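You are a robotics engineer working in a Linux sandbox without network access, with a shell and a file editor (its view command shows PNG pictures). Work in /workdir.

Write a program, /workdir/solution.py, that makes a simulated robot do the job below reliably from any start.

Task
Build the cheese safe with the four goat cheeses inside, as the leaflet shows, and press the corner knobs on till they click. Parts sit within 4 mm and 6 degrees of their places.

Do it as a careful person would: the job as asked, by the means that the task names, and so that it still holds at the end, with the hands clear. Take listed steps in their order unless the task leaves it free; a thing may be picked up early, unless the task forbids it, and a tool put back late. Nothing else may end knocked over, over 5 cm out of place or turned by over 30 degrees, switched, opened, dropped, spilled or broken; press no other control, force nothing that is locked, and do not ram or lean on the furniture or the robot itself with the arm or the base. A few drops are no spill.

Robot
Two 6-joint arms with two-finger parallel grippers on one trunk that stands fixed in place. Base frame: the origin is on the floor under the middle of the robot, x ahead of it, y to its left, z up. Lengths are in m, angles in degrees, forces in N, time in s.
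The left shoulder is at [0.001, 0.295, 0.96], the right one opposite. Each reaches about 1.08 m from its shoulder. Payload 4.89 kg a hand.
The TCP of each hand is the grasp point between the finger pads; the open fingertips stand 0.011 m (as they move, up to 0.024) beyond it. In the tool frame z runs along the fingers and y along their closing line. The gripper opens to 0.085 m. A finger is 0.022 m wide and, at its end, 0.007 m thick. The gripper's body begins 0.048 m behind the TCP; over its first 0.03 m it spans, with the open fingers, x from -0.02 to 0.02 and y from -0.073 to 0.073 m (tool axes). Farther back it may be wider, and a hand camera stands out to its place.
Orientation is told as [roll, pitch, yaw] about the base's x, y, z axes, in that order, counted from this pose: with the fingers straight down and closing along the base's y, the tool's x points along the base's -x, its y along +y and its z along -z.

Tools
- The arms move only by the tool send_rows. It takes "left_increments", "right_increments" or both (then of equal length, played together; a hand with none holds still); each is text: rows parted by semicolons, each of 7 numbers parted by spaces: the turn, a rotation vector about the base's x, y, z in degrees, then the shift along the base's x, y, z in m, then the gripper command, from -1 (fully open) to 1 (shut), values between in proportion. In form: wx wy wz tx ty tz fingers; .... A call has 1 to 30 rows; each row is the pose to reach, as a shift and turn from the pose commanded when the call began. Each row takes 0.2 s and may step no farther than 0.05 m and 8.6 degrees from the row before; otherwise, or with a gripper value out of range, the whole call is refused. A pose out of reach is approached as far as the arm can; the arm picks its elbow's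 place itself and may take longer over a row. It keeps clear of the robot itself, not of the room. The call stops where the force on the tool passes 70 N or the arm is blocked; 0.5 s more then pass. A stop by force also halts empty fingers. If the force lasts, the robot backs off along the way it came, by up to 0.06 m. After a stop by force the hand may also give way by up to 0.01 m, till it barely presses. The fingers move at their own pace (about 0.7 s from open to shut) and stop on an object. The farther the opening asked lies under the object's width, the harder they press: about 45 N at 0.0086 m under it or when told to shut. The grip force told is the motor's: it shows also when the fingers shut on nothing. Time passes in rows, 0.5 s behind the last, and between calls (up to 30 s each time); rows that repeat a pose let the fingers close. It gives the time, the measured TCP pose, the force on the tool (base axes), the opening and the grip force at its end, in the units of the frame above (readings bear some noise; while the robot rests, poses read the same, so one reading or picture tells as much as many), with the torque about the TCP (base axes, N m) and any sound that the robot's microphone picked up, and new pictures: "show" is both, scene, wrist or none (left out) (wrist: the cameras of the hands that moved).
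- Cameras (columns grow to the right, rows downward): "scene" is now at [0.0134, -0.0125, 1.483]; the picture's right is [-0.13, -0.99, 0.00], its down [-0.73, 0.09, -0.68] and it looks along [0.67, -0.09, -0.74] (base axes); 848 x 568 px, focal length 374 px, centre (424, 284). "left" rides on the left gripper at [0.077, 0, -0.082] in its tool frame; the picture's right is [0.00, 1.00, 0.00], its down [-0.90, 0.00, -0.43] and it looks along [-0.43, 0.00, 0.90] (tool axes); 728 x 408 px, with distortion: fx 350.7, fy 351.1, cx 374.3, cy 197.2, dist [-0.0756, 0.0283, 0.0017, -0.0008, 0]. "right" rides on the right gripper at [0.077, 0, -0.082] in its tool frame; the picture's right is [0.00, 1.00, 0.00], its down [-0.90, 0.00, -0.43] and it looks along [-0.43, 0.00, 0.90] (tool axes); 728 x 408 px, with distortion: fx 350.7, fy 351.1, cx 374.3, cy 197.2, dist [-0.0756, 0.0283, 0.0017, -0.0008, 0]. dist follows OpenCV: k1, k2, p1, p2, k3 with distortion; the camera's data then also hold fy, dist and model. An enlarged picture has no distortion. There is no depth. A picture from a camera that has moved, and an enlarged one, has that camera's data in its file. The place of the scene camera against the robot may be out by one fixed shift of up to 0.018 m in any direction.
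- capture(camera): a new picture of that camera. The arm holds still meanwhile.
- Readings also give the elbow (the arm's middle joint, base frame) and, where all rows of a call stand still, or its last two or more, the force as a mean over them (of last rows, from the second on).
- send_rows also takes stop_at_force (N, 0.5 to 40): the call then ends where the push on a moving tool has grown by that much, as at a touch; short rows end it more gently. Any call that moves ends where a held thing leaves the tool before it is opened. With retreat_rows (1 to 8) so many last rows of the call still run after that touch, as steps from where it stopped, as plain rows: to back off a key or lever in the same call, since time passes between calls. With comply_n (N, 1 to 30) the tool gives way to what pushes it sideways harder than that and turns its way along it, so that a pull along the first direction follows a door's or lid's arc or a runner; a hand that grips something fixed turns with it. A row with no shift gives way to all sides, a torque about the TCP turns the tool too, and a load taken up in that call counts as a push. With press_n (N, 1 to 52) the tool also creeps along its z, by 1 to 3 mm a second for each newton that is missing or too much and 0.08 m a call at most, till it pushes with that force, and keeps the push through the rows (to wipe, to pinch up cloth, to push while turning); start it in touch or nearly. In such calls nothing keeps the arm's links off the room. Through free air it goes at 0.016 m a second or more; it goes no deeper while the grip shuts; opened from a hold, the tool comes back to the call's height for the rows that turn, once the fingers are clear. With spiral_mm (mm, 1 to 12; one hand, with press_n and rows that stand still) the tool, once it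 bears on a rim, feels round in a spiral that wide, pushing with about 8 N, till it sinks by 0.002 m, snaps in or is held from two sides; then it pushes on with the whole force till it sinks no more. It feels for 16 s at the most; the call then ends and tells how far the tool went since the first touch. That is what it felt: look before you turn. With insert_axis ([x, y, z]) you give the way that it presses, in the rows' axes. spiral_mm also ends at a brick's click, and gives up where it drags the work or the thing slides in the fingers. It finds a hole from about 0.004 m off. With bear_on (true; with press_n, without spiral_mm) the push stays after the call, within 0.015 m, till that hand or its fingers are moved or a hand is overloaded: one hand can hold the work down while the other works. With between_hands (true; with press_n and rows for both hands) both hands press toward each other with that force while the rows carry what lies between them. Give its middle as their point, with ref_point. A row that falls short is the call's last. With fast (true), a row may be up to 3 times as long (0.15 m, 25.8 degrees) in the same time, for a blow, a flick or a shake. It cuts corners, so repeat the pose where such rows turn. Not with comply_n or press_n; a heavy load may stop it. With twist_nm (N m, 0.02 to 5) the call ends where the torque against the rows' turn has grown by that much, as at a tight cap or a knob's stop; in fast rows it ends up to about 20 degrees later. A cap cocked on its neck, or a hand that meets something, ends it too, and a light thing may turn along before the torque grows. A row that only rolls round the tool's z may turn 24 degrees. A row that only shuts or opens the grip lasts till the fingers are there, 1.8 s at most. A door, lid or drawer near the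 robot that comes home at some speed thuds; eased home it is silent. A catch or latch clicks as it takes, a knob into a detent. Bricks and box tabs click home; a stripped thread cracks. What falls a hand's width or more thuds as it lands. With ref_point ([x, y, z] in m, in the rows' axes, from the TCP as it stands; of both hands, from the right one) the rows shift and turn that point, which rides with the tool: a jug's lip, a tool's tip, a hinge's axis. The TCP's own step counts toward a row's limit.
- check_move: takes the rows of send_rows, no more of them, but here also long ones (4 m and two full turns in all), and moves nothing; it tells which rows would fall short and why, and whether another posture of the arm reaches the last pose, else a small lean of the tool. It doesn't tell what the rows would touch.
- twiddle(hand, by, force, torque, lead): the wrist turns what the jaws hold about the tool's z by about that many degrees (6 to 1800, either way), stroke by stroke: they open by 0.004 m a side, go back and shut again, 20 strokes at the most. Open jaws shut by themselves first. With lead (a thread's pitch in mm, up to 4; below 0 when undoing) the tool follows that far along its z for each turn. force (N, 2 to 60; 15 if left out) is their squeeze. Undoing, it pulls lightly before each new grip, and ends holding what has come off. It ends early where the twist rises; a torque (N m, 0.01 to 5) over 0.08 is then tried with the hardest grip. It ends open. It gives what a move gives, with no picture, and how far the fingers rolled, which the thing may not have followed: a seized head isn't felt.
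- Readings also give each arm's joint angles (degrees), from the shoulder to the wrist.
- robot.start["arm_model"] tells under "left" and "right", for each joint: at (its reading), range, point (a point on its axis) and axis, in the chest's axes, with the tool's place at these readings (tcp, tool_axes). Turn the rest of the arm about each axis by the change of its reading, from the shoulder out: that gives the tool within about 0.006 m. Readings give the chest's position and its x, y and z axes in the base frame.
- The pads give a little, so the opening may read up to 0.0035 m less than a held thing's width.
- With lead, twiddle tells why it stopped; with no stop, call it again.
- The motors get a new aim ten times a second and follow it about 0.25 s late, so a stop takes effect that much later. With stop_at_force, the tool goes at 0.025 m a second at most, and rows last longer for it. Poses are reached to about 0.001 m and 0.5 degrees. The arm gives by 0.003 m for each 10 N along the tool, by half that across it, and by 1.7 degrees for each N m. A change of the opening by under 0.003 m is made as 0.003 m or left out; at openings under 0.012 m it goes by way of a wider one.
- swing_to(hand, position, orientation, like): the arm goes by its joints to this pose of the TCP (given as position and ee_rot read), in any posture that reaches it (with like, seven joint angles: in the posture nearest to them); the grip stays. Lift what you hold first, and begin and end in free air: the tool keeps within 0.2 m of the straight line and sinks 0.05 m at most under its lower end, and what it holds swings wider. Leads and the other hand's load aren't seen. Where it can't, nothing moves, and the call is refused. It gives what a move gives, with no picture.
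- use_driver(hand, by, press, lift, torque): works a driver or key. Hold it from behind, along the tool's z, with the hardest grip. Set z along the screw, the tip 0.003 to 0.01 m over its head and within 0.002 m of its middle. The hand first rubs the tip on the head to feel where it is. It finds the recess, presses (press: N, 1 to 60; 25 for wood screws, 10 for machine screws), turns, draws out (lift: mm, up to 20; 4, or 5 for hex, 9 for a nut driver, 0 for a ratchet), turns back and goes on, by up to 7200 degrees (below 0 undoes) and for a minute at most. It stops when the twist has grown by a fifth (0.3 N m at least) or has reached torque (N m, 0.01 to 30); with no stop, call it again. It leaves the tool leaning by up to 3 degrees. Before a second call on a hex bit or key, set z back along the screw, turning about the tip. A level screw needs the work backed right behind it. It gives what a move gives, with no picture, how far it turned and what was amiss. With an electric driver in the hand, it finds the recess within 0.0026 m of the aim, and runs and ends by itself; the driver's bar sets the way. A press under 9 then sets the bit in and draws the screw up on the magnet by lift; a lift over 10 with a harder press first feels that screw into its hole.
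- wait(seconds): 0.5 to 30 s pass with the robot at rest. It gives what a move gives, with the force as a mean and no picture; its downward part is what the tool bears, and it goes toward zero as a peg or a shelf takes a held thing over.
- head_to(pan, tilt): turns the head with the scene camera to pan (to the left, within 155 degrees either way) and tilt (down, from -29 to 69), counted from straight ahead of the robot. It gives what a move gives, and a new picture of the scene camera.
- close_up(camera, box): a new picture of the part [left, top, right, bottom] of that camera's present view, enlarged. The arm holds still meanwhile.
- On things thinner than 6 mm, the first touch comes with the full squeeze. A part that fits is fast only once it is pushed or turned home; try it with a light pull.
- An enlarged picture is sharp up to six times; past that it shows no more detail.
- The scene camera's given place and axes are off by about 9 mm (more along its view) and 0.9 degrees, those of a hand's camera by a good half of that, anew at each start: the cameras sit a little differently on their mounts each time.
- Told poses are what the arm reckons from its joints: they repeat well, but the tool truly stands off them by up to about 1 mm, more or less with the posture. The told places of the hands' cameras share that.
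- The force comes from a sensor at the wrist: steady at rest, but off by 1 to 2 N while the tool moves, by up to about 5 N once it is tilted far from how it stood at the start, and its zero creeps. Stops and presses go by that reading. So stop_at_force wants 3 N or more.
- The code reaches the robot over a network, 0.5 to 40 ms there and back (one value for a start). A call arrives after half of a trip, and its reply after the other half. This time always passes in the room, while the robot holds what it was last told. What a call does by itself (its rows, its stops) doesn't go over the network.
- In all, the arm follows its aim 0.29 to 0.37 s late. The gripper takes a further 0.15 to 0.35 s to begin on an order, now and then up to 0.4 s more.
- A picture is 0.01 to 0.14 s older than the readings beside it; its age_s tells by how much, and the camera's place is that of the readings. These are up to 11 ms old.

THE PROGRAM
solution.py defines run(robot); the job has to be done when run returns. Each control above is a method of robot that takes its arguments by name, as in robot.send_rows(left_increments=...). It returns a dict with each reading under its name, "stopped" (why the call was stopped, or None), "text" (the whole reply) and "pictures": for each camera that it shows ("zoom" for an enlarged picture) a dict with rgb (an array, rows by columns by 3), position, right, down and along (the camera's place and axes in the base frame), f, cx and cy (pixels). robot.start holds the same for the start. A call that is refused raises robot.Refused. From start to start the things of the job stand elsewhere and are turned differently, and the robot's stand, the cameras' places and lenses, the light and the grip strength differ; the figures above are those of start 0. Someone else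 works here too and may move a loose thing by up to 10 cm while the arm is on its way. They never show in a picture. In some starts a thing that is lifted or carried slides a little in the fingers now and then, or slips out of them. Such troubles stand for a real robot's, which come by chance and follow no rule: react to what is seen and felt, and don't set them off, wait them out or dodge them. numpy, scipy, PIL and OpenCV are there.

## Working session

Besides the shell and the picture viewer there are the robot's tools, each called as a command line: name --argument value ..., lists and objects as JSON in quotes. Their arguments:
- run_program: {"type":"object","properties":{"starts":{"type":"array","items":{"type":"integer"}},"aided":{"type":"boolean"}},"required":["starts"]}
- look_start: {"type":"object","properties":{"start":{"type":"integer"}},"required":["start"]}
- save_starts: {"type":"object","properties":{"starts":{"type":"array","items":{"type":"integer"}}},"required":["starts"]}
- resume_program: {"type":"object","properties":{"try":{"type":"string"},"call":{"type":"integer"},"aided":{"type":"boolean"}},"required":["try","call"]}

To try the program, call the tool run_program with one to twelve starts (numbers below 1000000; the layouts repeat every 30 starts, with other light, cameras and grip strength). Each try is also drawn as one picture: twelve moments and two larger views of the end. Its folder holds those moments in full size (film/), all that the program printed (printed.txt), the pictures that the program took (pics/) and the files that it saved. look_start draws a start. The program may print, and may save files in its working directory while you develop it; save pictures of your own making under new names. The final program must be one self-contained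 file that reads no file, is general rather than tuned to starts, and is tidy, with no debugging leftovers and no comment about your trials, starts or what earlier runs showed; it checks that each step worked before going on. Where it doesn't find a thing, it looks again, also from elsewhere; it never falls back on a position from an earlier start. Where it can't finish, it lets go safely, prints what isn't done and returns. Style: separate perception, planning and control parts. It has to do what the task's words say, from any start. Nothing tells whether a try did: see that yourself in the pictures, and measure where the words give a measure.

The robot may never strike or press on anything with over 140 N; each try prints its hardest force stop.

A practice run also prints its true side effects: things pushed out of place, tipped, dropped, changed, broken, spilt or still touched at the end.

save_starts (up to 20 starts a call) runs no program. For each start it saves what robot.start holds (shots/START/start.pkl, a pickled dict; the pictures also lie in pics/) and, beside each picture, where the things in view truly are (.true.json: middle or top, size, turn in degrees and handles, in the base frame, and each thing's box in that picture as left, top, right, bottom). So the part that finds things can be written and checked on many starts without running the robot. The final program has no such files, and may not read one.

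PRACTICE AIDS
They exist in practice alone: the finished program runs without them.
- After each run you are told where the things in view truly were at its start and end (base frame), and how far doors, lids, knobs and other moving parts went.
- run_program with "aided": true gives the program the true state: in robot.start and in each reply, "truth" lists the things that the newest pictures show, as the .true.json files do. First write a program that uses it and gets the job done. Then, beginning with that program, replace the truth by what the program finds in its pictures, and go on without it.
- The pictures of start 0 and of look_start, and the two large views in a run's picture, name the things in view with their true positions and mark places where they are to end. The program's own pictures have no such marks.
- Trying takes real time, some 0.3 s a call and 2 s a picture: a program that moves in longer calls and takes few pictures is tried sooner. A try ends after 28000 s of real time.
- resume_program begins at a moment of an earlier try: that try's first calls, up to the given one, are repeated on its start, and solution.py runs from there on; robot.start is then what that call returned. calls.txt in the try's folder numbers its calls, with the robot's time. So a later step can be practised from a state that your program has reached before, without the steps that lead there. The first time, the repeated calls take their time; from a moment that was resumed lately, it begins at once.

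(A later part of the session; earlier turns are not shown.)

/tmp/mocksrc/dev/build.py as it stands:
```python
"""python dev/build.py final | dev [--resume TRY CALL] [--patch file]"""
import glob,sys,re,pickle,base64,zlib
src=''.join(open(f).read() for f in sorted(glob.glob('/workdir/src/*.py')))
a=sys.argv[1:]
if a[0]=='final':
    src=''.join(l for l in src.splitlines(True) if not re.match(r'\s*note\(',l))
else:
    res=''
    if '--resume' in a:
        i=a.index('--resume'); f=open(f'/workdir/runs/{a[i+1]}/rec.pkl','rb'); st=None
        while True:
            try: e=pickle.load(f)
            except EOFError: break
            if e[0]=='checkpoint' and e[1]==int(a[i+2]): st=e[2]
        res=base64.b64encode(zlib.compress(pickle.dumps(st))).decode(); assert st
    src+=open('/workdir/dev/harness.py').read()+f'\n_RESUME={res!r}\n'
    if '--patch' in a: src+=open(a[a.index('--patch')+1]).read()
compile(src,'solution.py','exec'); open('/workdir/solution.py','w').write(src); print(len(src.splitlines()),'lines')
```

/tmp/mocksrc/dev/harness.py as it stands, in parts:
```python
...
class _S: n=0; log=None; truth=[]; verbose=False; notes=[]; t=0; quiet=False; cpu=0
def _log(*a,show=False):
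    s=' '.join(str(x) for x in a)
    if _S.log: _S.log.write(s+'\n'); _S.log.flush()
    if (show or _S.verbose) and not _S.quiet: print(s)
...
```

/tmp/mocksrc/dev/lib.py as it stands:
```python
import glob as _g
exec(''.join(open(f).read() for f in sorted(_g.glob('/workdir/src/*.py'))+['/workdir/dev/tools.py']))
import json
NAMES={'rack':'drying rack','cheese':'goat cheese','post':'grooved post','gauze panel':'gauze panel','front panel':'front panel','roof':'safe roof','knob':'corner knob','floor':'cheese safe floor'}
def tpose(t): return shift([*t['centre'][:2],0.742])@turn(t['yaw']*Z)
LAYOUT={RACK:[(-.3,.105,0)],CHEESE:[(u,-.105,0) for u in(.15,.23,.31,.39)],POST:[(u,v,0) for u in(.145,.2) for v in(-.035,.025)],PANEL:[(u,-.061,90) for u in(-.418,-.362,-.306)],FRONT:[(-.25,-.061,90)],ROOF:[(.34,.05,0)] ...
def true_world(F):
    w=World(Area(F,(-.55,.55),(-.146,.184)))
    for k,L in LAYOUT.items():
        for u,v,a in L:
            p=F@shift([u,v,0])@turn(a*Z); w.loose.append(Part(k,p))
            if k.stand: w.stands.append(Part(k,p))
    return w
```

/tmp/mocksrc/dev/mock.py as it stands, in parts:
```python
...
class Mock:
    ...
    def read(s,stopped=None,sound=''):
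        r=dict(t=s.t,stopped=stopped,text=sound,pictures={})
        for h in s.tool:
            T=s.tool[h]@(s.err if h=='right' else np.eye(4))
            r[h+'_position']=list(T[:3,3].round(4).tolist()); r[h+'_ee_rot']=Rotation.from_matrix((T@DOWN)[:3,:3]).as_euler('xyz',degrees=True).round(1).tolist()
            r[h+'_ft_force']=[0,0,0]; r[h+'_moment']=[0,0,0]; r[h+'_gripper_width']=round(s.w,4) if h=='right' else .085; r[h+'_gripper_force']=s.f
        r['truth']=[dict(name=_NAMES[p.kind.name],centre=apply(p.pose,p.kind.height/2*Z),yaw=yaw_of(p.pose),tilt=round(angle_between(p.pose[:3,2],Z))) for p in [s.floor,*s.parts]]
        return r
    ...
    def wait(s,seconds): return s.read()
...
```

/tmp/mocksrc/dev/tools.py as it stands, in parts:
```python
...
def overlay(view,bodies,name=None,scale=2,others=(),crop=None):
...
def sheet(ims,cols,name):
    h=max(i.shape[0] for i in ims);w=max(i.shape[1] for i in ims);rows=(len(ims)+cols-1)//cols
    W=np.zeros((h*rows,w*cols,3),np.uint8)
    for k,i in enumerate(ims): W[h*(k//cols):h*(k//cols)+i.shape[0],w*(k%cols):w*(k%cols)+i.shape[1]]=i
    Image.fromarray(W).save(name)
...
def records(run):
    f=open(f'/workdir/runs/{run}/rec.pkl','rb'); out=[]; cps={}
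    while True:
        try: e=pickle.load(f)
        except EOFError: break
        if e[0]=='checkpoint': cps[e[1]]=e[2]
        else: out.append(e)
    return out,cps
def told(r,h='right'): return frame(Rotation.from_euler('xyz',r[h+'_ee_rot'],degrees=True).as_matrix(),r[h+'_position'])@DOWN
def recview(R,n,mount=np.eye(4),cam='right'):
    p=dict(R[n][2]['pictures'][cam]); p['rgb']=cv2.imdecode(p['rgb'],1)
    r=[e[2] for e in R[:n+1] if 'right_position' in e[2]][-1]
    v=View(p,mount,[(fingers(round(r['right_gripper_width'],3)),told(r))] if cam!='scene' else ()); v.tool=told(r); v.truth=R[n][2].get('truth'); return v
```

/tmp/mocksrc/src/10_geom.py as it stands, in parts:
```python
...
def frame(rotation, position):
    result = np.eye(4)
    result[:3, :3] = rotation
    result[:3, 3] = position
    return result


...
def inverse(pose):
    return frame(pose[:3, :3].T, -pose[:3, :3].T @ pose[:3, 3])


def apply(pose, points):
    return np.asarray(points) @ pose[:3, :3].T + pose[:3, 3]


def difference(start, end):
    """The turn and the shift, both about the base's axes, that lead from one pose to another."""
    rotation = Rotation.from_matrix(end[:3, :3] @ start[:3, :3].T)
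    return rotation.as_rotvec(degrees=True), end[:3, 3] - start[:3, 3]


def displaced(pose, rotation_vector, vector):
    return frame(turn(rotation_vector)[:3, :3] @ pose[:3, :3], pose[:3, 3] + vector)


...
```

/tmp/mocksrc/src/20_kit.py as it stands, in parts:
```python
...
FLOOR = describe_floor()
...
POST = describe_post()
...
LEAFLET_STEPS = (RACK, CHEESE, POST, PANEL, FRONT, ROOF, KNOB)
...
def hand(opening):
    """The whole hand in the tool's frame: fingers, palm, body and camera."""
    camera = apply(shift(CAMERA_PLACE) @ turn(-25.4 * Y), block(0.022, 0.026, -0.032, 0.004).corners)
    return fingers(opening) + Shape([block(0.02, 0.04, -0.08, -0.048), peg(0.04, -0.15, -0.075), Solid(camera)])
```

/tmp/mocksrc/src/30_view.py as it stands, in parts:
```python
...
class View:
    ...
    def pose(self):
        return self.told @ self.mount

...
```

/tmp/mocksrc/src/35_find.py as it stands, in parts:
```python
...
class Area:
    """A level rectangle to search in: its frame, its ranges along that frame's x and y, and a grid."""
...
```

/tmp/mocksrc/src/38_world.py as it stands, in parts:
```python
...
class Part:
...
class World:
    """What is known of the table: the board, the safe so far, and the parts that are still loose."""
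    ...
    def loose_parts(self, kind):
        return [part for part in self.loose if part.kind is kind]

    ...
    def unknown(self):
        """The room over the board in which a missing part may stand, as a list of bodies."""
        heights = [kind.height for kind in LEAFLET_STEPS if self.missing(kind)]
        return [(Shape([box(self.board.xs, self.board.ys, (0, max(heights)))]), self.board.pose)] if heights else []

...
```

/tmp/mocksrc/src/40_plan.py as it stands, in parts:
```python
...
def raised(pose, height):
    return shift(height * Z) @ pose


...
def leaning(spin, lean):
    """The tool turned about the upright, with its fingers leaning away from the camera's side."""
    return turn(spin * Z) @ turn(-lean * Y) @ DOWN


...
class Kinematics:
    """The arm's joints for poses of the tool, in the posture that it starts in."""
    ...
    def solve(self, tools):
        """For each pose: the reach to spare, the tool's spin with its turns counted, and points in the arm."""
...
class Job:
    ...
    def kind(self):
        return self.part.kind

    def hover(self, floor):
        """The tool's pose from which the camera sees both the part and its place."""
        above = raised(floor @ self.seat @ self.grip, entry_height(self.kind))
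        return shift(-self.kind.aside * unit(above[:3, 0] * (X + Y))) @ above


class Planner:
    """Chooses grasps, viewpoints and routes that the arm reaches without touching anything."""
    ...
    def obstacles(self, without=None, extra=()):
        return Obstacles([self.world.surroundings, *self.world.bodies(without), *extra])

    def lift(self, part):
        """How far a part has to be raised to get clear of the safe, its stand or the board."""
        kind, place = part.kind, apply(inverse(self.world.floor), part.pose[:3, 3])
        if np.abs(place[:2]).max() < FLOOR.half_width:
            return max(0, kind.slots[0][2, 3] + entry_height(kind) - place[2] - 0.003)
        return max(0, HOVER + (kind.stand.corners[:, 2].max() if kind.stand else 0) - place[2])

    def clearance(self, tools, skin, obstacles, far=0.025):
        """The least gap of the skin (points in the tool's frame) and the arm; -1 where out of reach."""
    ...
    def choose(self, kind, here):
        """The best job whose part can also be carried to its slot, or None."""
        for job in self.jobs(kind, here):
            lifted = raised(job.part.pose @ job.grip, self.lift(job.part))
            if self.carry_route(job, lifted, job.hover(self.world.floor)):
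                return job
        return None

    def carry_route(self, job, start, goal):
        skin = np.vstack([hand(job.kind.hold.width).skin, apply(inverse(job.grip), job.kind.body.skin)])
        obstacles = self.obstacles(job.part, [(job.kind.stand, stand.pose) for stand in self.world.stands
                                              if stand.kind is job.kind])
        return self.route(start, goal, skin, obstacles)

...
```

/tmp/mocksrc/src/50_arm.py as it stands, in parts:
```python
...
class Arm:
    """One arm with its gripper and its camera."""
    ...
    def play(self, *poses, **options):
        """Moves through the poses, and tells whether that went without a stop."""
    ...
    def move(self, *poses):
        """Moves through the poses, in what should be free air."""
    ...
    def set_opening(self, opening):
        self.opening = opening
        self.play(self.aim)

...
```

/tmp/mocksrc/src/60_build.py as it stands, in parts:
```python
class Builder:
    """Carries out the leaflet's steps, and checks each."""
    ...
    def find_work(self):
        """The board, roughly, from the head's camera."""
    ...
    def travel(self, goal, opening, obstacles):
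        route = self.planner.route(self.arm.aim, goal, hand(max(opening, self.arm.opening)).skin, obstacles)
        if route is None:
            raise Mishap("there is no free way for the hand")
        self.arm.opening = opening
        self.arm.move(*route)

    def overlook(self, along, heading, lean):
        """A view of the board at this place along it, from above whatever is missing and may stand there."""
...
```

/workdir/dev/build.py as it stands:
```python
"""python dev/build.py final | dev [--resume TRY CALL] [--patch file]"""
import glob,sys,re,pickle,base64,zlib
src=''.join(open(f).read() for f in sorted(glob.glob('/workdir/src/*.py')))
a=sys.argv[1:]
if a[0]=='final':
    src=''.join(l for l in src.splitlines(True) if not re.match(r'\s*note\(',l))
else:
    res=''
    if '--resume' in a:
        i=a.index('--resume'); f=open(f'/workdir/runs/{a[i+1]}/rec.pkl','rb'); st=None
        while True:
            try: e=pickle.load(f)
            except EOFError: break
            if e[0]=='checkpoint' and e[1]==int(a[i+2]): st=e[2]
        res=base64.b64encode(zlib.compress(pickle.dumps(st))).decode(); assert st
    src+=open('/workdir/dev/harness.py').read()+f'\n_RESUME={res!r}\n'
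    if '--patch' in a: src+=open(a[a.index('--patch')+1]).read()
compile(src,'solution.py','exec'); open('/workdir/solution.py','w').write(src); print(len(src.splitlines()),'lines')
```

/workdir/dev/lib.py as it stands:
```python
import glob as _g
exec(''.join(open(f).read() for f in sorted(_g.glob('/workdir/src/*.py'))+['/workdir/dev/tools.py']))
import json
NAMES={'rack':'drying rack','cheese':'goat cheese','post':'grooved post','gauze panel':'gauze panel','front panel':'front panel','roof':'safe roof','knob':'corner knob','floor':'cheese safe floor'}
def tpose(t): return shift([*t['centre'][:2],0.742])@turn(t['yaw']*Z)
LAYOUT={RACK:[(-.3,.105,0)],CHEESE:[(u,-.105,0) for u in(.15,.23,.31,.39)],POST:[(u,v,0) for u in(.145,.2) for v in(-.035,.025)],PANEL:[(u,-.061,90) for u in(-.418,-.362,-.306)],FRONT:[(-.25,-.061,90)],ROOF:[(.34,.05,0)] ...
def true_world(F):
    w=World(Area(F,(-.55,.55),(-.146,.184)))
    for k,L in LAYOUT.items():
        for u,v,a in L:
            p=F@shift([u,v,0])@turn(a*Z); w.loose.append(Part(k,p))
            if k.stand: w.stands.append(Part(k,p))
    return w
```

```bash
cd /workdir; cat > dev/b2.py <<'E'
exec(open('/workdir/dev/lib.py').read())
R,c=records('009_start304')
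s=c[57]; K={k.name:k for k in (FLOOR,*LEAFLET_STEPS)}
kin=Kinematics(R[0][2],'right')
w=World(Area(*s['board'])); w.floor=s['floor']; w.built=[(K[k],i) for k,i in s['built']]; w.loose=[Part(K[k],p) for k,p in s['loose']]; w.stands=[Part(K[k],p) for k,p in s['stands']]
pl=Planner(kin,w)
T=told(R[61][2])
for h in (0,0.0274,0.06,0.0955): print(h,kin.solve(raised(T,h))[0])
E
python dev/b2.py; for r in runs/009_start30* runs/008_start20*; do echo $r; grep -B1 -A1 'n1 .* w 0.0\(49\|48\|5[1-9]\)' $r/log.txt | grep 'send_rows' | sed 's/\[[^]]*\] \[[^]]*\] F//' | cut -c1-200; done
```

```text
0 0.04092081443990159
0.0274 0.036501629943920366
0.06 0.03003236718875657
0.0955 0.02152648927150369
runs/009_start304
   #24 45.9 send_rows n2 {'stop_at_force': 4}  [0.4, 0.8, 0.1] M [-0.1, 0.07, 0.03] w 0.0624 0.1  
   #25 47.9 send_rows n1   [0.2, 0.9, 0.0] M [-0.12, 0.05, 0.02] w 0.0496 3.3  
   #26 54.7 send_rows n21   [-0.6, 0.5, 0.3] M [-0.07, -0.07, 0.03] w 0.0496 3.8  
   #33 65.7 send_rows n2 {'stop_at_force': 4}  [0.2, 0.5, -0.6] M [-0.07, 0.03, 0.03] w 0.0624 0.1  
   #34 67.9 send_rows n1   [0.4, 0.0, -0.3] M [0.01, 0.03, 0.03] w 0.0496 3.1  
   #35 71.9 send_rows n15   [0.5, 0.4, -0.9] M [-0.05, 0.06, 0.01] w 0.0496 3.0  
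   #51 103.2 send_rows n2 {'stop_at_force': 4}  [-0.1, 0.6, 0.2] M [-0.07, 0.01, -0.02] w 0.0624 0.0  
   #52 105.4 send_rows n1   [0.5, 0.0, 2.6] M [-0.03, 0.08, 0.0] w 0.0491 2.9  
   #53 111.8 send_rows n22   [-0.1, 0.2, 0.0] M [-0.02, 0.03, 0.0] w 0.0491 3.7  
runs/009_start305
   #24 44.1 send_rows n2 {'stop_at_force': 4}  [0.0, -0.3, 0.4] M [0.04, 0.0, 0.01] w 0.0627 0.1  
   #25 46.6 send_rows n1   [-0.2, -0.4, 0.3] M [0.06, -0.01, 0.01] w 0.0495 3.9  
   #26 53.5 send_rows n18   [-0.1, -0.3, 0.3] M [0.04, -0.03, 0.02] w 0.0495 4.5  
   #33 64.5 send_rows n2 {'stop_at_force': 4}  [0.1, -0.2, 0.2] M [0.02, 0.03, 0.01] w 0.0625 0.1  
   #34 67.3 send_rows n1   [0.9, -0.6, 2.1] M [0.04, -0.01, 0.01] w 0.0495 9.4 stopped in row 1 (right hand): the held thing left the tool; the commanded pose is now the 
   #35 69.3 send_rows n15   [-0.1, -0.1, -0.5] M [0.03, -0.01, -0.01] w 0.0488 0.0 stopped in row 6 (right hand): the held thing left the tool; the commanded pose is now the 
   #43 79.9 send_rows n2 {'stop_at_force': 4}  [0.0, -0.3, 0.3] M [0.05, 0.01, 0.01] w 0.0625 0.1  
   #44 82.0 send_rows n1   [-0.1, -0.2, 0.5] M [0.01, -0.01, 0.01] w 0.0493 34.7  
   #45 83.0 send_rows n15   [-0.1, -0.2, -0.3] M [0.04, -0.01, 0.0] w 0.0495 9.1 stopped in row 1 (right hand): the held thing left the tool; the commanded pose is now the 
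   #54 99.8 send_rows n2 {'stop_at_force': 4}  [0.0, -0.4, 0.4] M [0.05, 0.01, 0.03] w 0.0625 0.2  
   #55 102.2 send_rows n1   [-0.1, -0.3, 0.2] M [0.03, -0.01, 0.02] w 0.0576 1.6 stopped in row 1 (right hand): the held thing left the tool; the commanded pose is now the 
   #56 103.5 send_rows n1   [-0.1, -0.2, 0.2] M [0.01, 0.0, 0.03] w 0.0625 0.2  
   #57 104.6 send_rows n1   [0.0, -0.4, 0.2] M [0.04, 0.01, 0.03] w 0.0495 6.1  
   #58 111.6 send_rows n19   [-0.2, -0.3, -0.4] M [0.05, -0.03, 0.02] w 0.0495 6.1  
   #65 123.6 send_rows n2 {'stop_at_force': 4}  [-0.8, -1.1, -0.1] M [0.13, -0.13, 0.09] w 0.062 0.0  
   #66 124.9 send_rows n1   [-0.9, -1.0, 0.0] M [0.11, -0.14, 0.09] w 0.0495 4.3  
   #67 131.2 send_rows n22   [-0.4, -0.6, -0.3] M [0.07, -0.06, 0.06] w 0.0495 4.5  
runs/009_start306
   #24 43.2 send_rows n2 {'stop_at_force': 4}  [0.6, 0.6, 1.0] M [-0.08, 0.07, 0.02] w 0.0624 0.1  
   #25 44.5 send_rows n1   [0.4, 0.5, 0.7] M [-0.07, 0.04, 0.02] w 0.0499 3.8  
   #26 51.3 send_rows n18   [0.2, 0.1, 0.1] M [-0.03, 0.02, 0.01] w 0.0499 3.9  
   #33 62.6 send_rows n2 {'stop_at_force': 4}  [0.2, 0.9, 0.9] M [-0.12, 0.0, 0.01] w 0.0624 0.1  
   #34 63.9 send_rows n1   [0.1, 0.6, 0.8] M [-0.08, 0.02, 0.01] w 0.0495 4.1  
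   #35 68.1 send_rows n15   [1.1, 0.3, 0.3] M [-0.04, 0.14, 0.01] w 0.0495 4.1  
   #42 80.9 send_rows n2 {'stop_at_force': 4}  [0.6, 0.3, 0.3] M [-0.05, 0.09, 0.0] w 0.0624 0.0  
   #43 82.2 send_rows n1   [0.3, 0.7, 0.5] M [-0.06, 0.07, 0.0] w 0.0495 4.1  
   #44 89.0 send_rows n19   [0.1, 0.2, -0.1] M [-0.03, 0.03, 0.0] w 0.0495 4.2  
   #51 101.3 send_rows n2 {'stop_at_force': 4}  [0.4, 0.4, -0.1] M [-0.02, 0.08, -0.03] w 0.0624 0.0  
   #52 103.0 send_rows n1   [0.7, 0.7, -0.3] M [-0.03, 0.07, -0.03] w 0.0495 4.0  
   #53 109.4 send_rows n22   [-0.3, 0.7, -0.9] M [-0.07, -0.02, -0.03] w 0.0495 4.5  
runs/008_start201
runs/008_start202
   #46 73.8 send_rows n2 {'stop_at_force': 4}  [-0.2, 0.1, 0.6] M [0.01, -0.02, 0.01] w 0.0616 0.1  
   #47 75.8 send_rows n1   [-0.1, 0.1, 0.8] M [-0.01, 0.0, 0.01] w 0.0491 0.0  
   #48 76.4 send_rows n2   [-0.4, 0.3, 0.4] M [-0.07, -0.05, -0.03] w 0.05 3.3 stopped in row 1 (right hand): the held thing left the tool; the commanded pose is now the 
runs/008_start203
   #54 90.6 send_rows n2 {'stop_at_force': 4}  [0.1, 0.6, 0.6] M [-0.11, 0.01, -0.02] w 0.0624 0.0  
   #55 91.8 send_rows n1   [-0.2, 0.6, 0.5] M [-0.1, -0.08, -0.02] w 0.0495 3.9  
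   #56 92.8 send_rows n2   [0.4, 0.9, -0.5] M [-0.15, 0.07, 0.0] w 0.0495 4.2  
   #59 97.0 send_rows n1   [0.0, 0.3, -0.9] M [-0.08, 0.01, -0.03] w 0.0495 4.3  
   #60 97.8 send_rows n1   [0.0, 0.8, -0.6] M [-0.12, -0.01, 0.0] w 0.0495 3.2  
   #61 98.6 send_rows n1   [0.0, 0.7, -0.8] M [-0.12, 0.0, -0.01] w 0.0495 3.8  
   #62 99.5 send_rows n1   [-0.2, 0.7, -0.6] M [-0.13, -0.03, -0.02] w 0.0495 3.9  
   #64 100.5 send_rows n1 {'stop_at_force': 5}  [-0.2, 0.5, -0.6] M [-0.1, -0.04, -0.01] w 0.0495 4.0  
   #65 101.6 send_rows n1 {'stop_at_force': 3}  [-0.4, 0.9, 0.4] M [-0.13, -0.04, 0.0] w 0.0502 3.8 stopped in row 1 (right hand): the force on the tool changed by as much as was asked; the  
   #88 137.9 send_rows n2 {'stop_at_force': 4}  [-0.1, 1.0, -1.4] M [-0.16, -0.07, -0.05] w 0.0624 0.1  
   #89 139.1 send_rows n1   [-0.2, 0.4, -0.6] M [-0.1, -0.1, -0.03] w 0.0495 4.1  
   #90 140.1 send_rows n2   [0.0, 0.4, -2.5] M [-0.07, -0.08, -0.03] w 0.0495 3.4  
   #93 146.5 send_rows n1   [-0.4, 1.4, -1.8] M [-0.19, -0.1, -0.07] w 0.0495 4.6  
   #94 147.3 send_rows n1   [-0.3, 1.1, -1.9] M [-0.16, -0.12, -0.07] w 0.0495 4.2  
   #95 148.1 send_rows n1   [-0.3, 0.8, -2.3] M [-0.11, -0.12, -0.04] w 0.0495 3.8  
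   #96 148.9 send_rows n1   [0.1, 0.9, -1.9] M [-0.11, -0.04, -0.04] w 0.0495 4.1  
   #98 150.0 send_rows n1 {'stop_at_force': 5}  [-0.2, 0.8, -2.0] M [-0.12, -0.1, -0.03] w 0.0495 4.0  
   #99 151.1 send_rows n1 {'stop_at_force': 3}  [-0.2, 0.9, -1.6] M [-0.11, -0.09, -0.02] w 0.0495 3.5 stopped in row 1 (right hand): the force on the tool changed by as much as was asked; the  
```

```bash
cd /workdir; cat >> dev/b2.py <<'E'
job=pl.choose(POST,told(R[56][2])); print(job.part.pose[:3,3],[p.pose[:3,3] for p in w.loose_parts(POST)])
lifted=raised(job.part.pose@job.grip,pl.lift(job.part)); goal=job.hover(w.floor)
skin = np.vstack([hand(job.kind.hold.width).skin, apply(inverse(job.grip), job.kind.body.skin)])
obs=pl.obstacles(job.part,[(job.kind.stand, st.pose) for st in w.stands if st.kind is job.kind])
print(pl.clearance(np.array([lifted,goal]),skin,obs))
NOTES.clear(); rt=pl.carry_route(job,lifted,goal); print(NOTES)
for p in rt: print(p[:3,3],pl.clearance(p[None],skin,obs))
rows=np.array([[float(x) for x in r.split()] for r in R[62][1]['right_increments'].split(';')])
P=[displaced(T,r[:3],r[3:6]) for r in rows]
for a,b in zip(P,P[1:]):
    print(b[:3,3],[round(float(pl.clearance(displaced(a,*(s*x for x in difference(a,b)))[None],skin,obs)[0]),4) for s in (.25,.5,.75,1)])
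print(len(POST.body.skin))
E
python dev/b2.py
```

```text
0 0.04092081443990159
0.0274 0.036501629943920366
0.06 0.03003236718875657
0.0955 0.02152648927150369
[ 0.9911 -0.4033  0.7383] [array([ 0.9095, -0.4071,  0.7384]), array([ 0.9517, -0.3646,  0.7383]), array([ 0.9911, -0.4033,  0.7383]), array([ 1.2157, -0.6758,  0.7375])]
[0.0113 0.007 ]
[('route', 15, np.float64(0.015)), ('route', 17, np.float64(0.019)), ('route', 17, np.float64(0.02)), ('route', 18, np.float64(0.021)), ('route', 19, np.float64(0.025))]
[ 0.9884 -0.4006  0.9323] [0.025]
[ 0.9884 -0.4006  0.9663] [0.025]
[ 0.9884 -0.4006  0.9663] [0.025]
[ 0.9583 -0.4254  0.961 ] [0.025]
[ 0.9282 -0.4503  0.9557] [0.025]
[ 0.898  -0.4752  0.9504] [0.025]
[ 0.8679 -0.5001  0.9451] [0.025]
[ 0.8378 -0.525   0.9398] [0.025]
[ 0.8378 -0.525   0.9398] [0.025]
[ 0.8316 -0.4974  0.9403] [0.025]
[ 0.8138 -0.4608  0.9429] [0.025]
[ 0.7959 -0.4243  0.9456] [0.025]
[ 0.778  -0.3877  0.9482] [0.025]
[ 0.7601 -0.3512  0.9508] [0.025]
[ 0.7422 -0.3147  0.9534] [0.0243]
[ 0.7243 -0.2781  0.9561] [0.025]
[ 0.7243 -0.2781  0.9561] [0.025]
[ 0.7243 -0.2781  0.9122] [0.007]
[ 0.989  -0.4026  0.8845] [-0.0075, -0.0058, -0.0041, -0.0024]
[ 0.989  -0.4026  0.8913] [-0.0007, 0.001, 0.0027, 0.0044]
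[ 0.989  -0.4026  0.8982] [0.0062, 0.0079, 0.0096, 0.0113]
[ 0.989  -0.4026  0.8982] [0.0113, 0.0113, 0.0113, 0.0113]
[ 0.989  -0.4026  0.9323] [0.0198, 0.025, 0.025, 0.025]
[ 0.989  -0.4026  0.9663] [0.025, 0.025, 0.025, 0.025]
[ 0.989  -0.4026  0.9663] [0.025, 0.025, 0.025, 0.025]
[ 0.9589 -0.4274  0.961 ] [0.025, 0.025, 0.025, 0.025]
[ 0.9288 -0.4523  0.9557] [0.025, 0.025, 0.025, 0.025]
[ 0.8986 -0.4771  0.9504] [0.025, 0.025, 0.025, 0.025]
[ 0.8685 -0.502   0.9451] [0.025, 0.025, 0.025, 0.025]
[ 0.8384 -0.5268  0.9398] [0.025, 0.025, 0.025, 0.025]
[ 0.8384 -0.5268  0.9398] [0.025, 0.025, 0.025, 0.025]
[ 0.8323 -0.4991  0.9403] [0.025, 0.025, 0.025, 0.025]
[ 0.8144 -0.4625  0.9429] [0.025, 0.025, 0.025, 0.025]
[ 0.7966 -0.4258  0.9456] [0.025, 0.025, 0.025, 0.025]
[ 0.7787 -0.3891  0.9482] [0.025, 0.025, 0.025, 0.025]
[ 0.7609 -0.3524  0.9508] [0.025, 0.025, 0.025, 0.025]
[ 0.743  -0.3157  0.9534] [0.025, 0.025, 0.025, 0.0247]
[ 0.7251 -0.2791  0.9561] [0.0234, 0.022, 0.0238, 0.025]
[ 0.7251 -0.2791  0.9561] [0.025, 0.025, 0.025, 0.025]
[ 0.7251 -0.2791  0.9122] [0.0243, 0.0195, 0.0115, 0.007]
[ 0.7251 -0.2791  0.9122] [0.007, 0.007, 0.007, 0.007]
162
```

```bash
cd /workdir; sed -n '1,/built 0/p' runs/009_start304/log.txt | cut -c1-200; cat > dev/b3.py <<'E'
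exec(open('/workdir/dev/lib.py').read())
R,c=records('009_start304')
s=c[12]; K={k.name:k for k in (FLOOR,*LEAFLET_STEPS)}
ims=[overlay(recview(R,n,s['mount']),[(POST.shape,p) for k,p in s['loose'] if k=='post'],scale=1) for n in (4,6,8,10,12)]
sheet(ims,2,'/workdir/view/a.png')
E
python dev/b3.py
```

```text
   #1 2.2 send_rows n1  [0.5008, -0.5297, 1.0263] [0.0, 0.0, 0.0] F [-0.1, 0.0, 0.2] M [0.0, -0.02, 0.01] w 0.0852 0.0  
   #2 capture
  board [0.0, 0.33]
   #3 5.3 send_rows n9  [0.7833, -0.2847, 1.0276] [0.1, -9.9, -15.1] F [0.1, 0.3, -0.2] M [-0.05, 0.0, 0.0] w 0.0852 0.0  
   #4 capture
   #5 8.2 send_rows n6  [0.896, -0.5283, 1.0284] [-0.1, -20.1, 15.1] F [0.4, 0.4, 0.0] M [-0.04, 0.05, -0.01] w 0.0852 0.0  
   #6 capture
   #7 11.5 send_rows n8  [0.9163, -0.4681, 1.0282] [0.2, -10.0, 75.0] F [-0.9, 0.1, 0.1] M [-0.03, -0.14, -0.03] w 0.0852 0.0  
   #8 capture
   #9 13.7 send_rows n7  [0.7696, -0.2179, 1.0287] [-0.1, 0.4, 120.1] F [-0.1, 0.7, -0.3] M [-0.08, -0.02, 0.0] w 0.0852 0.0  
   #10 capture
   #11 16.1 send_rows n8  [0.6162, -0.1046, 1.0281] [-0.3, 0.0, 60.3] F [-0.1, -0.5, -0.1] M [0.08, -0.01, 0.0] w 0.0852 0.1  
   #12 capture
mount (-0.1 -6.6 -1.7 mm; -0.1 0.0 -0.0) q 0.88 floor [ 0.8313 -0.2801  0.7376] err(0.9 0.4 -4.4; yaw 90.2 tilt 0)
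  board [0.05, 0.44]
  facings roof [886] False
  found roof 1 0.8462 2992.4717
  facings rack [1663, -886] False
  found rack 1 0.8557 5439.4498
  facings cheese [174] False
  found cheese 1 0.9577 426.0
  facings cheese [164] False
  found cheese 2 0.9556 405.0
  facings cheese [110] False
  found cheese 2 0.9767 258.0
  facings cheese [86] False
  found cheese 2 0.9571 210.0
  facings front panel [1192, 1016] [np.float64(0.78), 0.0]
  found front panel 1 0.9118 3295.0498
  facings gauze panel [519] False
  found gauze panel 6 0.8471 1746.0
  facings gauze panel [464] False
  found gauze panel 14 0.8373 1614.8422
  facings gauze panel [551] False
  found gauze panel 4 0.8823 1659.5766
  facings post [280, 58, 286, 552] False
  found post 3 0.8893 1626.0
  facings post [241, 62, 288, 505] False
  found post 4 0.8862 1503.0
  facings post [205, -43, 55, 278] False
  found post 23 0.7567 1344.0
  facings post [17, -87, -47, 57] False
  found post 3 0.6524 561.0
  facings knob [55] False
  found knob 1 0.9038 156.0
  facings knob [77] False
  found knob 2 0.9531 192.0
  facings knob [83] False
  found knob 2 0.9559 204.0
  facings knob [80] False
  found knob 2 0.9688 192.0
  label [np.float64(0.7768041485084365), 0.0]
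found {'rack': 1, 'chees': 4, 'post': 4, 'gauze': 3, 'front': 1, 'roof': 1, 'knob': 4}
   roof [0.34   0.0496 0.0002] 0.0 err(-0.0 0.8 -4.2; yaw 0.2 tilt 0)
   rack [-0.2999  0.105   0.0003] -0.1 err(-0.2 -0.5 -3.7; yaw 0.1 tilt 0)
   cheese [ 0.2303 -0.1052 -0.0001] 0.0 err(1.2 1.1 -4.5; yaw 0.2 tilt 0)
   cheese [ 0.1498 -0.1052  0.0002] 0.0 err(-0.1 0.9 -4.3; yaw 0.2 tilt 0)
   cheese [ 0.3107 -0.1051 -0.0002] 0.0 err(0.9 1.6 -4.6; yaw 0.2 tilt 0)
   cheese [ 0.3909 -0.1051 -0.0002] 0.0 err(1.3 1.1 -4.6; yaw 0.2 tilt 0)
   front panel [-0.2496 -0.0621  0.0011] 89.9 err(-0.6 4.4 -3.8; yaw 0.1 tilt 0)
   gauze panel [-0.3056 -0.0618  0.001 ] 90.1 err(0.2 -1.1 -4.0; yaw 0.3 tilt 0)
   gauze panel [-0.4175 -0.0616  0.0008] 89.9 err(0.0 -0.9 -4.1; yaw 0.1 tilt 0)
   gauze panel [-0.3614 -0.0618  0.0013] 89.9 err(-0.0 -0.4 -3.6; yaw 0.1 tilt 0)
   post [ 0.145  -0.035   0.0008] 1.0 err(-0.3 1.0 -3.1; yaw 1.2 tilt 0)
   post [0.145  0.0248 0.0008] 1.8 err(0.3 0.7 -3.2; yaw 2.0 tilt 0)
   post [0.2002 0.0251 0.0007] -1.0 err(0.3 1.3 -3.2; yaw -0.8 tilt 0)
   post [ 0.5516 -0.01   -0.    ] -76.0 err(59.3 347.1 -4.0; yaw -75.8 tilt 0)
   knob [-0.1404 -0.1081  0.0002] 0.0 err(55.4 0.3 -3.7; yaw 0.2 tilt 0)
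   knob [-0.1948 -0.108   0.0004] 0.0 err(1.0 0.4 -3.5; yaw 0.2 tilt 0)
   knob [-0.14   -0.0479  0.0004] 0.0 err(55.8 60.5 -3.6; yaw 0.2 tilt 0)
   knob [-0.195  -0.0479  0.0003] 0.0 err(0.8 60.5 -3.6; yaw 0.2 tilt 0)
== call 12 t 16 cpu 9 built 0
```

View /workdir/view/a.png

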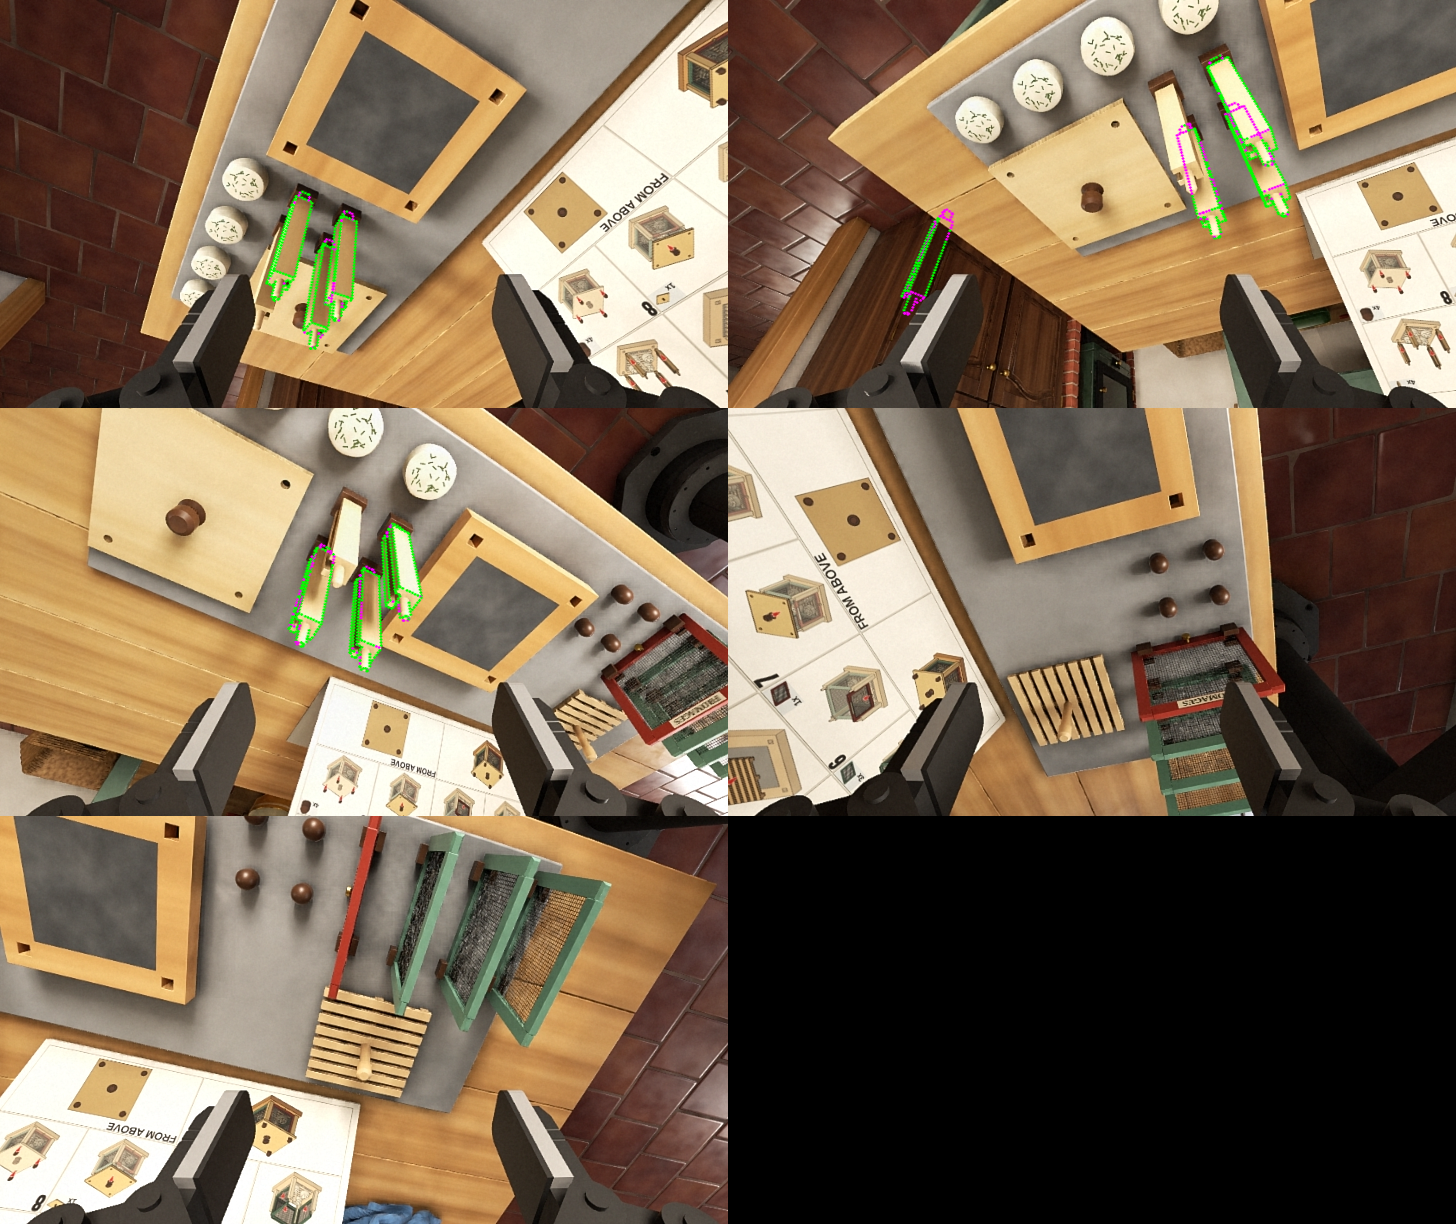

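```bash
cd /workdir; cat > dev/patch_survey.py <<'E'

def _grip_trials(b,name,width,targets,opening,top):
    arm=b.arm; t=[t for t in _S.truth if t['name']==name]
    if not t: return
    c=min((np.array(x['centre']) for x in t),key=lambda c:np.hypot(c[0],c[1]+.3))
    g=frame(leaning(90 if 'cheese' in name else -90,0)[:3,:3],(c[0],c[1],0.742+top))
    obs=b.planner.obstacles(extra=b.world.unknown())
    b.travel(frame(g[:3,:3],(c[0],c[1],1.0)),opening,obs)
    arm.move(raised(g,0.03)); arm.move(g)
    for mode,tg in targets:
        _log('--',name,mode,tg)
        if mode=='pre': arm.set_opening(tg+0.005)
        if mode=='move':
            arm.opening=tg; arm.play(raised(arm.aim,0.0003))
            for _ in range(3): arm.readings=b.robot.wait(seconds=0.5)
        else:
            arm.set_opening(tg)
            for _ in range(2): arm.readings=b.robot.wait(seconds=0.5)
        arm.set_opening(opening)
    arm.move(frame(g[:3,:3],(c[0],c[1],1.0)))
def _build(b):
    Arm(b.robot,'left').move(b.PARKED)
    b.world=World(b.find_work()); b.planner=Planner(b.kinematics,b.world)
    for st in b.STATIONS+b.MORE_STATIONS[:4]: b.overlook(*st)
    if _GRIP:
        b.overlook(0,60,0)
        _grip_trials(b,'goat cheese',0.05,[('only',0.0484),('only',0.048),('move',0.048),('pre',0.048),('only',0.0474),('only',0.0465),('move',0.0465),('only',0.045),('only',0.0)],0.062,0.026)
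        _grip_trials(b,'corner knob',0.02,[('only',0.0186),('only',0.018),('only',0.0174),('only',0.0165),('only',0.015)],0.034,0.025)
Builder.build=_build
_GRIP=True
E
python dev/build.py dev --patch dev/patch_survey.py
```

```text
1841 lines
```

run_program --starts '[305,307,308]' --aided true

```text
start 305: the program ran to its end; ended at 93 s after 69 calls; force stops 0; side effects: cheese cage panel3 is still touched; picture: runs/010_start305/film.png
truly, at the start (base frame, m): cheese safe floor middle [0.812, -0.265, 0.757], turned -44.0 degrees; drying rack middle [0.671, 0.02, 0.776], turned -44.0 degrees; goat cheese middle [0.847, -0.445, 0.753], turned -44.0 degrees; goat cheese middle [0.904, -0.501, 0.753], turned -44.0 degrees; goat cheese middle [0.961, -0.556, 0.753], turned -44.0 degrees; goat cheese middle [1.019, -0.612, 0.753], turned -44.0 degrees; grooved post middle [0.892, -0.391, 0.82], turned -44.0 degrees; grooved post middle [0.931, -0.43, 0.82], turned -44.0 degrees; grooved post middle [0.934, -0.348, 0.82], turned -44.0 degrees; grooved post middle [0.973, -0.387, 0.82], turned -44.0 degrees; gauze panel middle [0.47, -0.018, 0.801], turned 46.0 degrees; gauze panel middle [0.51, -0.057, 0.801], turned 46.0 degrees; gauze panel middle [0.55, -0.096, 0.801], turned 46.0 degrees; front panel middle [0.594, -0.138, 0.801], turned 46.0 degrees; safe roof middle [1.091, -0.466, 0.762], turned -44.0 degrees; corner knob middle [0.597, -0.206, 0.753], turned -44.0 degrees
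truly, at the end (base frame, m): cheese safe floor middle [0.812, -0.265, 0.757], turned -44.0 degrees; drying rack middle [0.671, 0.02, 0.776], turned -44.0 degrees; goat cheese middle [0.847, -0.444, 0.753], turned -44.0 degrees; goat cheese middle [0.904, -0.501, 0.753], turned -44.0 degrees; goat cheese middle [0.961, -0.556, 0.753], turned -44.0 degrees; goat cheese middle [1.019, -0.612, 0.753], turned -44.0 degrees; grooved post middle [0.892, -0.391, 0.82], turned -44.0 degrees; grooved post middle [0.931, -0.43, 0.82], turned -44.0 degrees; grooved post middle [0.934, -0.348, 0.82], turned -44.0 degrees; grooved post middle [0.973, -0.387, 0.82], turned -44.0 degrees; gauze panel middle [0.47, -0.018, 0.801], turned 46.0 degrees; gauze panel middle [0.51, -0.057, 0.801], turned 46.0 degrees; gauze panel middle [0.55, -0.096, 0.801], turned 46.0 degrees; front panel middle [0.594, -0.139, 0.801], turned 46.0 degrees; safe roof middle [1.091, -0.466, 0.762], turned -44.0 degrees; corner knob middle [0.597, -0.206, 0.753], turned -44.0 degrees
Stopped because the arm fell short of its aim. Not in place: 1 x rack, 4 x cheese, 4 x post, 3 x gauze panel, 1 x front panel, 1 x roof, 4 x knob.
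end: calls 69 t 92.7 cpu 3

start 307: the program ran to its end; ended at 92 s after 69 calls; force stops 0; side effects: cheese cage panel3 is still touched; picture: runs/010_start307/film.png
truly, at the start (base frame, m): cheese safe floor middle [0.805, -0.268, 0.757], turned -44.0 degrees; drying rack middle [0.664, 0.016, 0.776], turned -44.0 degrees; goat cheese middle [0.84, -0.448, 0.753], turned -44.0 degrees; goat cheese middle [0.897, -0.504, 0.753], turned -44.0 degrees; goat cheese middle [0.954, -0.56, 0.753], turned -44.0 degrees; goat cheese middle [1.011, -0.616, 0.753], turned -44.0 degrees; grooved post middle [0.885, -0.395, 0.82], turned -44.0 degrees; grooved post middle [0.924, -0.433, 0.82], turned -44.0 degrees; grooved post middle [0.927, -0.352, 0.82], turned -44.0 degrees; grooved post middle [0.966, -0.39, 0.82], turned -44.0 degrees; gauze panel middle [0.463, -0.021, 0.801], turned 46.0 degrees; gauze panel middle [0.503, -0.06, 0.801], turned 46.0 degrees; gauze panel middle [0.543, -0.099, 0.801], turned 46.0 degrees; front panel middle [0.587, -0.142, 0.801], turned 46.0 degrees; safe roof middle [1.084, -0.47, 0.762], turned -44.0 degrees; corner knob middle [0.59, -0.21, 0.753], turned -44.0 degrees
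truly, at the end (base frame, m): cheese safe floor middle [0.805, -0.268, 0.757], turned -44.0 degrees; drying rack middle [0.664, 0.016, 0.776], turned -44.0 degrees; goat cheese middle [0.84, -0.448, 0.753], turned -44.0 degrees; goat cheese middle [0.897, -0.504, 0.753], turned -44.0 degrees; goat cheese middle [0.954, -0.56, 0.753], turned -44.0 degrees; goat cheese middle [1.011, -0.616, 0.753], turned -44.0 degrees; grooved post middle [0.885, -0.395, 0.82], turned -44.0 degrees; grooved post middle [0.924, -0.433, 0.82], turned -44.0 degrees; grooved post middle [0.927, -0.352, 0.82], turned -44.0 degrees; grooved post middle [0.966, -0.39, 0.82], turned -44.0 degrees; gauze panel middle [0.463, -0.021, 0.801], turned 46.0 degrees; gauze panel middle [0.503, -0.06, 0.801], turned 46.0 degrees; gauze panel middle [0.543, -0.099, 0.801], turned 46.0 degrees; front panel middle [0.587, -0.142, 0.801], turned 46.0 degrees; safe roof middle [1.084, -0.47, 0.762], turned -44.0 degrees; corner knob middle [0.59, -0.21, 0.753], turned -44.0 degrees
Stopped because the arm fell short of its aim. Not in place: 1 x rack, 4 x cheese, 4 x post, 3 x gauze panel, 1 x front panel, 1 x roof, 4 x knob.
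end: calls 69 t 92.2 cpu 3

start 308: the program ran to its end; ended at 88 s after 69 calls; force stops 0; side effects: cheese cage panel3 is still touched; picture: runs/010_start308/film.png
truly, at the start (base frame, m): cheese safe floor middle [0.817, -0.27, 0.757], turned -46.0 degrees; drying rack middle [0.684, 0.019, 0.776], turned -46.0 degrees; goat cheese middle [0.846, -0.451, 0.753], turned -46.0 degrees; goat cheese middle [0.902, -0.508, 0.753], turned -46.0 degrees; goat cheese middle [0.957, -0.566, 0.753], turned -46.0 degrees; goat cheese middle [1.013, -0.623, 0.753], turned -46.0 degrees; grooved post middle [0.893, -0.398, 0.82], turned -46.0 degrees; grooved post middle [0.931, -0.438, 0.82], turned -46.0 degrees; grooved post middle [0.936, -0.357, 0.82], turned -46.0 degrees; grooved post middle [0.974, -0.396, 0.82], turned -46.0 degrees; gauze panel middle [0.482, -0.013, 0.801], turned 44.0 degrees; gauze panel middle [0.521, -0.053, 0.801], turned 44.0 degrees; gauze panel middle [0.56, -0.093, 0.801], turned 44.0 degrees; front panel middle [0.602, -0.137, 0.801], turned 44.0 degrees; safe roof middle [1.089, -0.479, 0.762], turned -46.0 degrees; corner knob middle [0.604, -0.205, 0.753], turned -46.0 degrees
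truly, at the end (base frame, m): cheese safe floor middle [0.817, -0.27, 0.757], turned -46.0 degrees; drying rack middle [0.684, 0.019, 0.776], turned -46.0 degrees; goat cheese middle [0.846, -0.451, 0.753], turned -46.0 degrees; goat cheese middle [0.902, -0.508, 0.753], turned -46.0 degrees; goat cheese middle [0.957, -0.566, 0.753], turned -46.0 degrees; goat cheese middle [1.013, -0.623, 0.753], turned -46.0 degrees; grooved post middle [0.893, -0.398, 0.82], turned -46.0 degrees; grooved post middle [0.931, -0.438, 0.82], turned -46.0 degrees; grooved post middle [0.936, -0.357, 0.82], turned -46.0 degrees; grooved post middle [0.974, -0.396, 0.82], turned -46.0 degrees; gauze panel middle [0.482, -0.013, 0.801], turned 44.0 degrees; gauze panel middle [0.521, -0.053, 0.801], turned 44.0 degrees; gauze panel middle [0.56, -0.093, 0.801], turned 44.0 degrees; front panel middle [0.604, -0.138, 0.801], turned 44.0 degrees; safe roof middle [1.089, -0.479, 0.762], turned -46.0 degrees; corner knob middle [0.604, -0.205, 0.753], turned -46.0 degrees
Stopped because the arm fell short of its aim. Not in place: 1 x rack, 4 x cheese, 4 x post, 3 x gauze panel, 1 x front panel, 1 x roof, 4 x knob.
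end: calls 69 t 88.3 cpu 2
```

```bash
cd /workdir; for s in 305 307 308; do echo == $s; sed -n '/^-- goat/,$p' runs/010_start$s/log.txt | sed 's/\[[^]]*\] \[[^]]*\] F//; s/M \[[^]]*\]//; s/{.seconds.: 0.5}//' | awk '/^--/{printf "\n%s:",$0;next}{for(i=1;i<=NF;i++) if($i=="w") printf " |%s %s %s%s",$2,$(i+1),$(i+2),($(i+3)=="stopped"?" STOP":"")}' ; echo; done
```

```text
== 305

-- goat cheese only 0.0484: |34.0 0.0495 4.0 |35.0 0.0495 4.5 |36.0 0.0495 3.6 |37.3 0.0625 0.1
-- goat cheese only 0.048: |39.9 0.0495 4.1 STOP |40.9 0.0495 5.8 |41.9 0.0495 5.6 |43.2 0.0625 0.0
-- goat cheese move 0.048: |45.6 0.0495 4.7 |46.6 0.0495 5.2 |47.6 0.0495 4.9 |48.6 0.0495 4.8 |49.9 0.0625 0.0
-- goat cheese pre 0.048: |50.9 0.0532 0.1 |53.2 0.0532 1.4 STOP |54.2 0.0495 4.3 |55.2 0.0495 3.9 |56.5 0.0625 0.0
-- goat cheese only 0.0474: |57.8 0.0495 6.6 |58.8 0.0495 6.5 |59.8 0.0495 6.5 |61.0 0.062 0.0
-- goat cheese only 0.0465: |62.5 0.0495 11.8 |63.5 0.0495 11.9 |64.5 0.0495 11.9 |66.0 0.0627 0.0
-- goat cheese move 0.0465: |68.1 0.0495 11.3 |69.1 0.0495 10.6 |70.1 0.0495 10.9 |71.1 0.0495 11.2 |72.4 0.0616 0.1
-- goat cheese only 0.045: |73.8 0.0493 17.5 |74.8 0.0493 18.1 |75.8 0.0493 18.1 |77.1 0.0625 0.1
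-- goat cheese only 0.0: |79.2 0.0493 38.0 |80.2 0.0493 37.7 |81.2 0.0493 37.1 |82.5 0.0616 0.1 |84.2 0.0616 0.0 |89.3 0.0337 0.0 |91.0 0.0337 0.0 |91.9 0.0337 0.1 |92.7 0.0337 0.1
== 307

-- goat cheese only 0.0484: |36.0 0.05 3.1 |37.0 0.05 3.0 |38.0 0.05 3.1 |39.1 0.0624 0.0
-- goat cheese only 0.048: |41.1 0.05 2.3 |42.1 0.05 3.3 |43.2 0.05 3.0 |44.6 0.0624 0.1
-- goat cheese move 0.048: |46.6 0.05 2.6 |47.6 0.05 3.0 |48.6 0.05 2.8 |49.6 0.05 3.2 |50.9 0.0624 0.0
-- goat cheese pre 0.048: |52.1 0.0537 0.2 |54.0 0.05 2.8 |55.1 0.05 2.3 |56.1 0.05 3.2 |57.3 0.0624 0.0
-- goat cheese only 0.0474: |58.6 0.0497 4.2 |59.6 0.0497 4.5 |60.6 0.0497 4.4 |61.9 0.0624 0.1
-- goat cheese only 0.0465: |63.1 0.0497 5.8 |64.1 0.0497 5.6 |65.2 0.0497 6.5 |66.4 0.0621 0.1
-- goat cheese move 0.0465: |67.6 0.0497 6.5 |68.7 0.0497 6.0 |69.7 0.0497 6.1 |70.7 0.0497 6.5 |72.1 0.0621 0.0
-- goat cheese only 0.045: |73.6 0.0497 11.1 |74.6 0.0497 11.5 |75.6 0.0497 11.1 |76.9 0.0616 0.0
-- goat cheese only 0.0: |78.7 0.0491 22.6 |79.7 0.0491 22.8 |80.8 0.0491 22.5 |82.0 0.0621 0.0 |83.6 0.0621 0.1 |88.8 0.034 0.1 |90.5 0.034 0.0 |91.4 0.034 0.0 |92.2 0.034 0.1
== 308

-- goat cheese only 0.0484: |35.0 0.0495 4.7 |36.0 0.0495 4.8 |37.0 0.0495 4.6 |38.2 0.0625 0.0
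-- goat cheese only 0.048: |39.4 0.0495 4.8 |40.4 0.0495 4.7 |41.5 0.0495 4.8 |42.6 0.0625 0.1
-- goat cheese move 0.048: |43.9 0.0495 4.3 |44.9 0.0495 4.3 |45.9 0.0495 4.1 |46.9 0.0495 3.9 |48.1 0.0625 0.0
-- goat cheese pre 0.048: |49.3 0.0532 0.0 |50.5 0.0495 4.8 |51.5 0.0495 4.2 |52.5 0.0495 4.9 |53.7 0.0625 0.0
-- goat cheese only 0.0474: |54.9 0.0495 7.5 |55.9 0.0495 7.5 |56.9 0.0495 7.4 |58.1 0.062 0.1
-- goat cheese only 0.0465: |59.3 0.0495 12.4 |60.3 0.0495 11.5 |61.3 0.0495 11.9 |62.7 0.0625 0.2
-- goat cheese move 0.0465: |64.1 0.0495 11.6 |65.1 0.0495 12.0 |66.1 0.0495 12.4 |67.1 0.0495 12.5 |68.3 0.0625 0.1
-- goat cheese only 0.045: |70.1 0.0493 20.2 |71.1 0.0493 21.1 |72.1 0.0493 20.4 |73.3 0.062 0.1
-- goat cheese only 0.0: |75.1 0.0493 44.8 |76.1 0.0493 44.5 |77.1 0.0493 44.3 |78.3 0.0625 0.0 |79.9 0.0625 0.0 |85.0 0.0343 0.0 |86.6 0.0343 0.0 |87.4 0.0343 0.2 |88.3 0.0343 0.0
```

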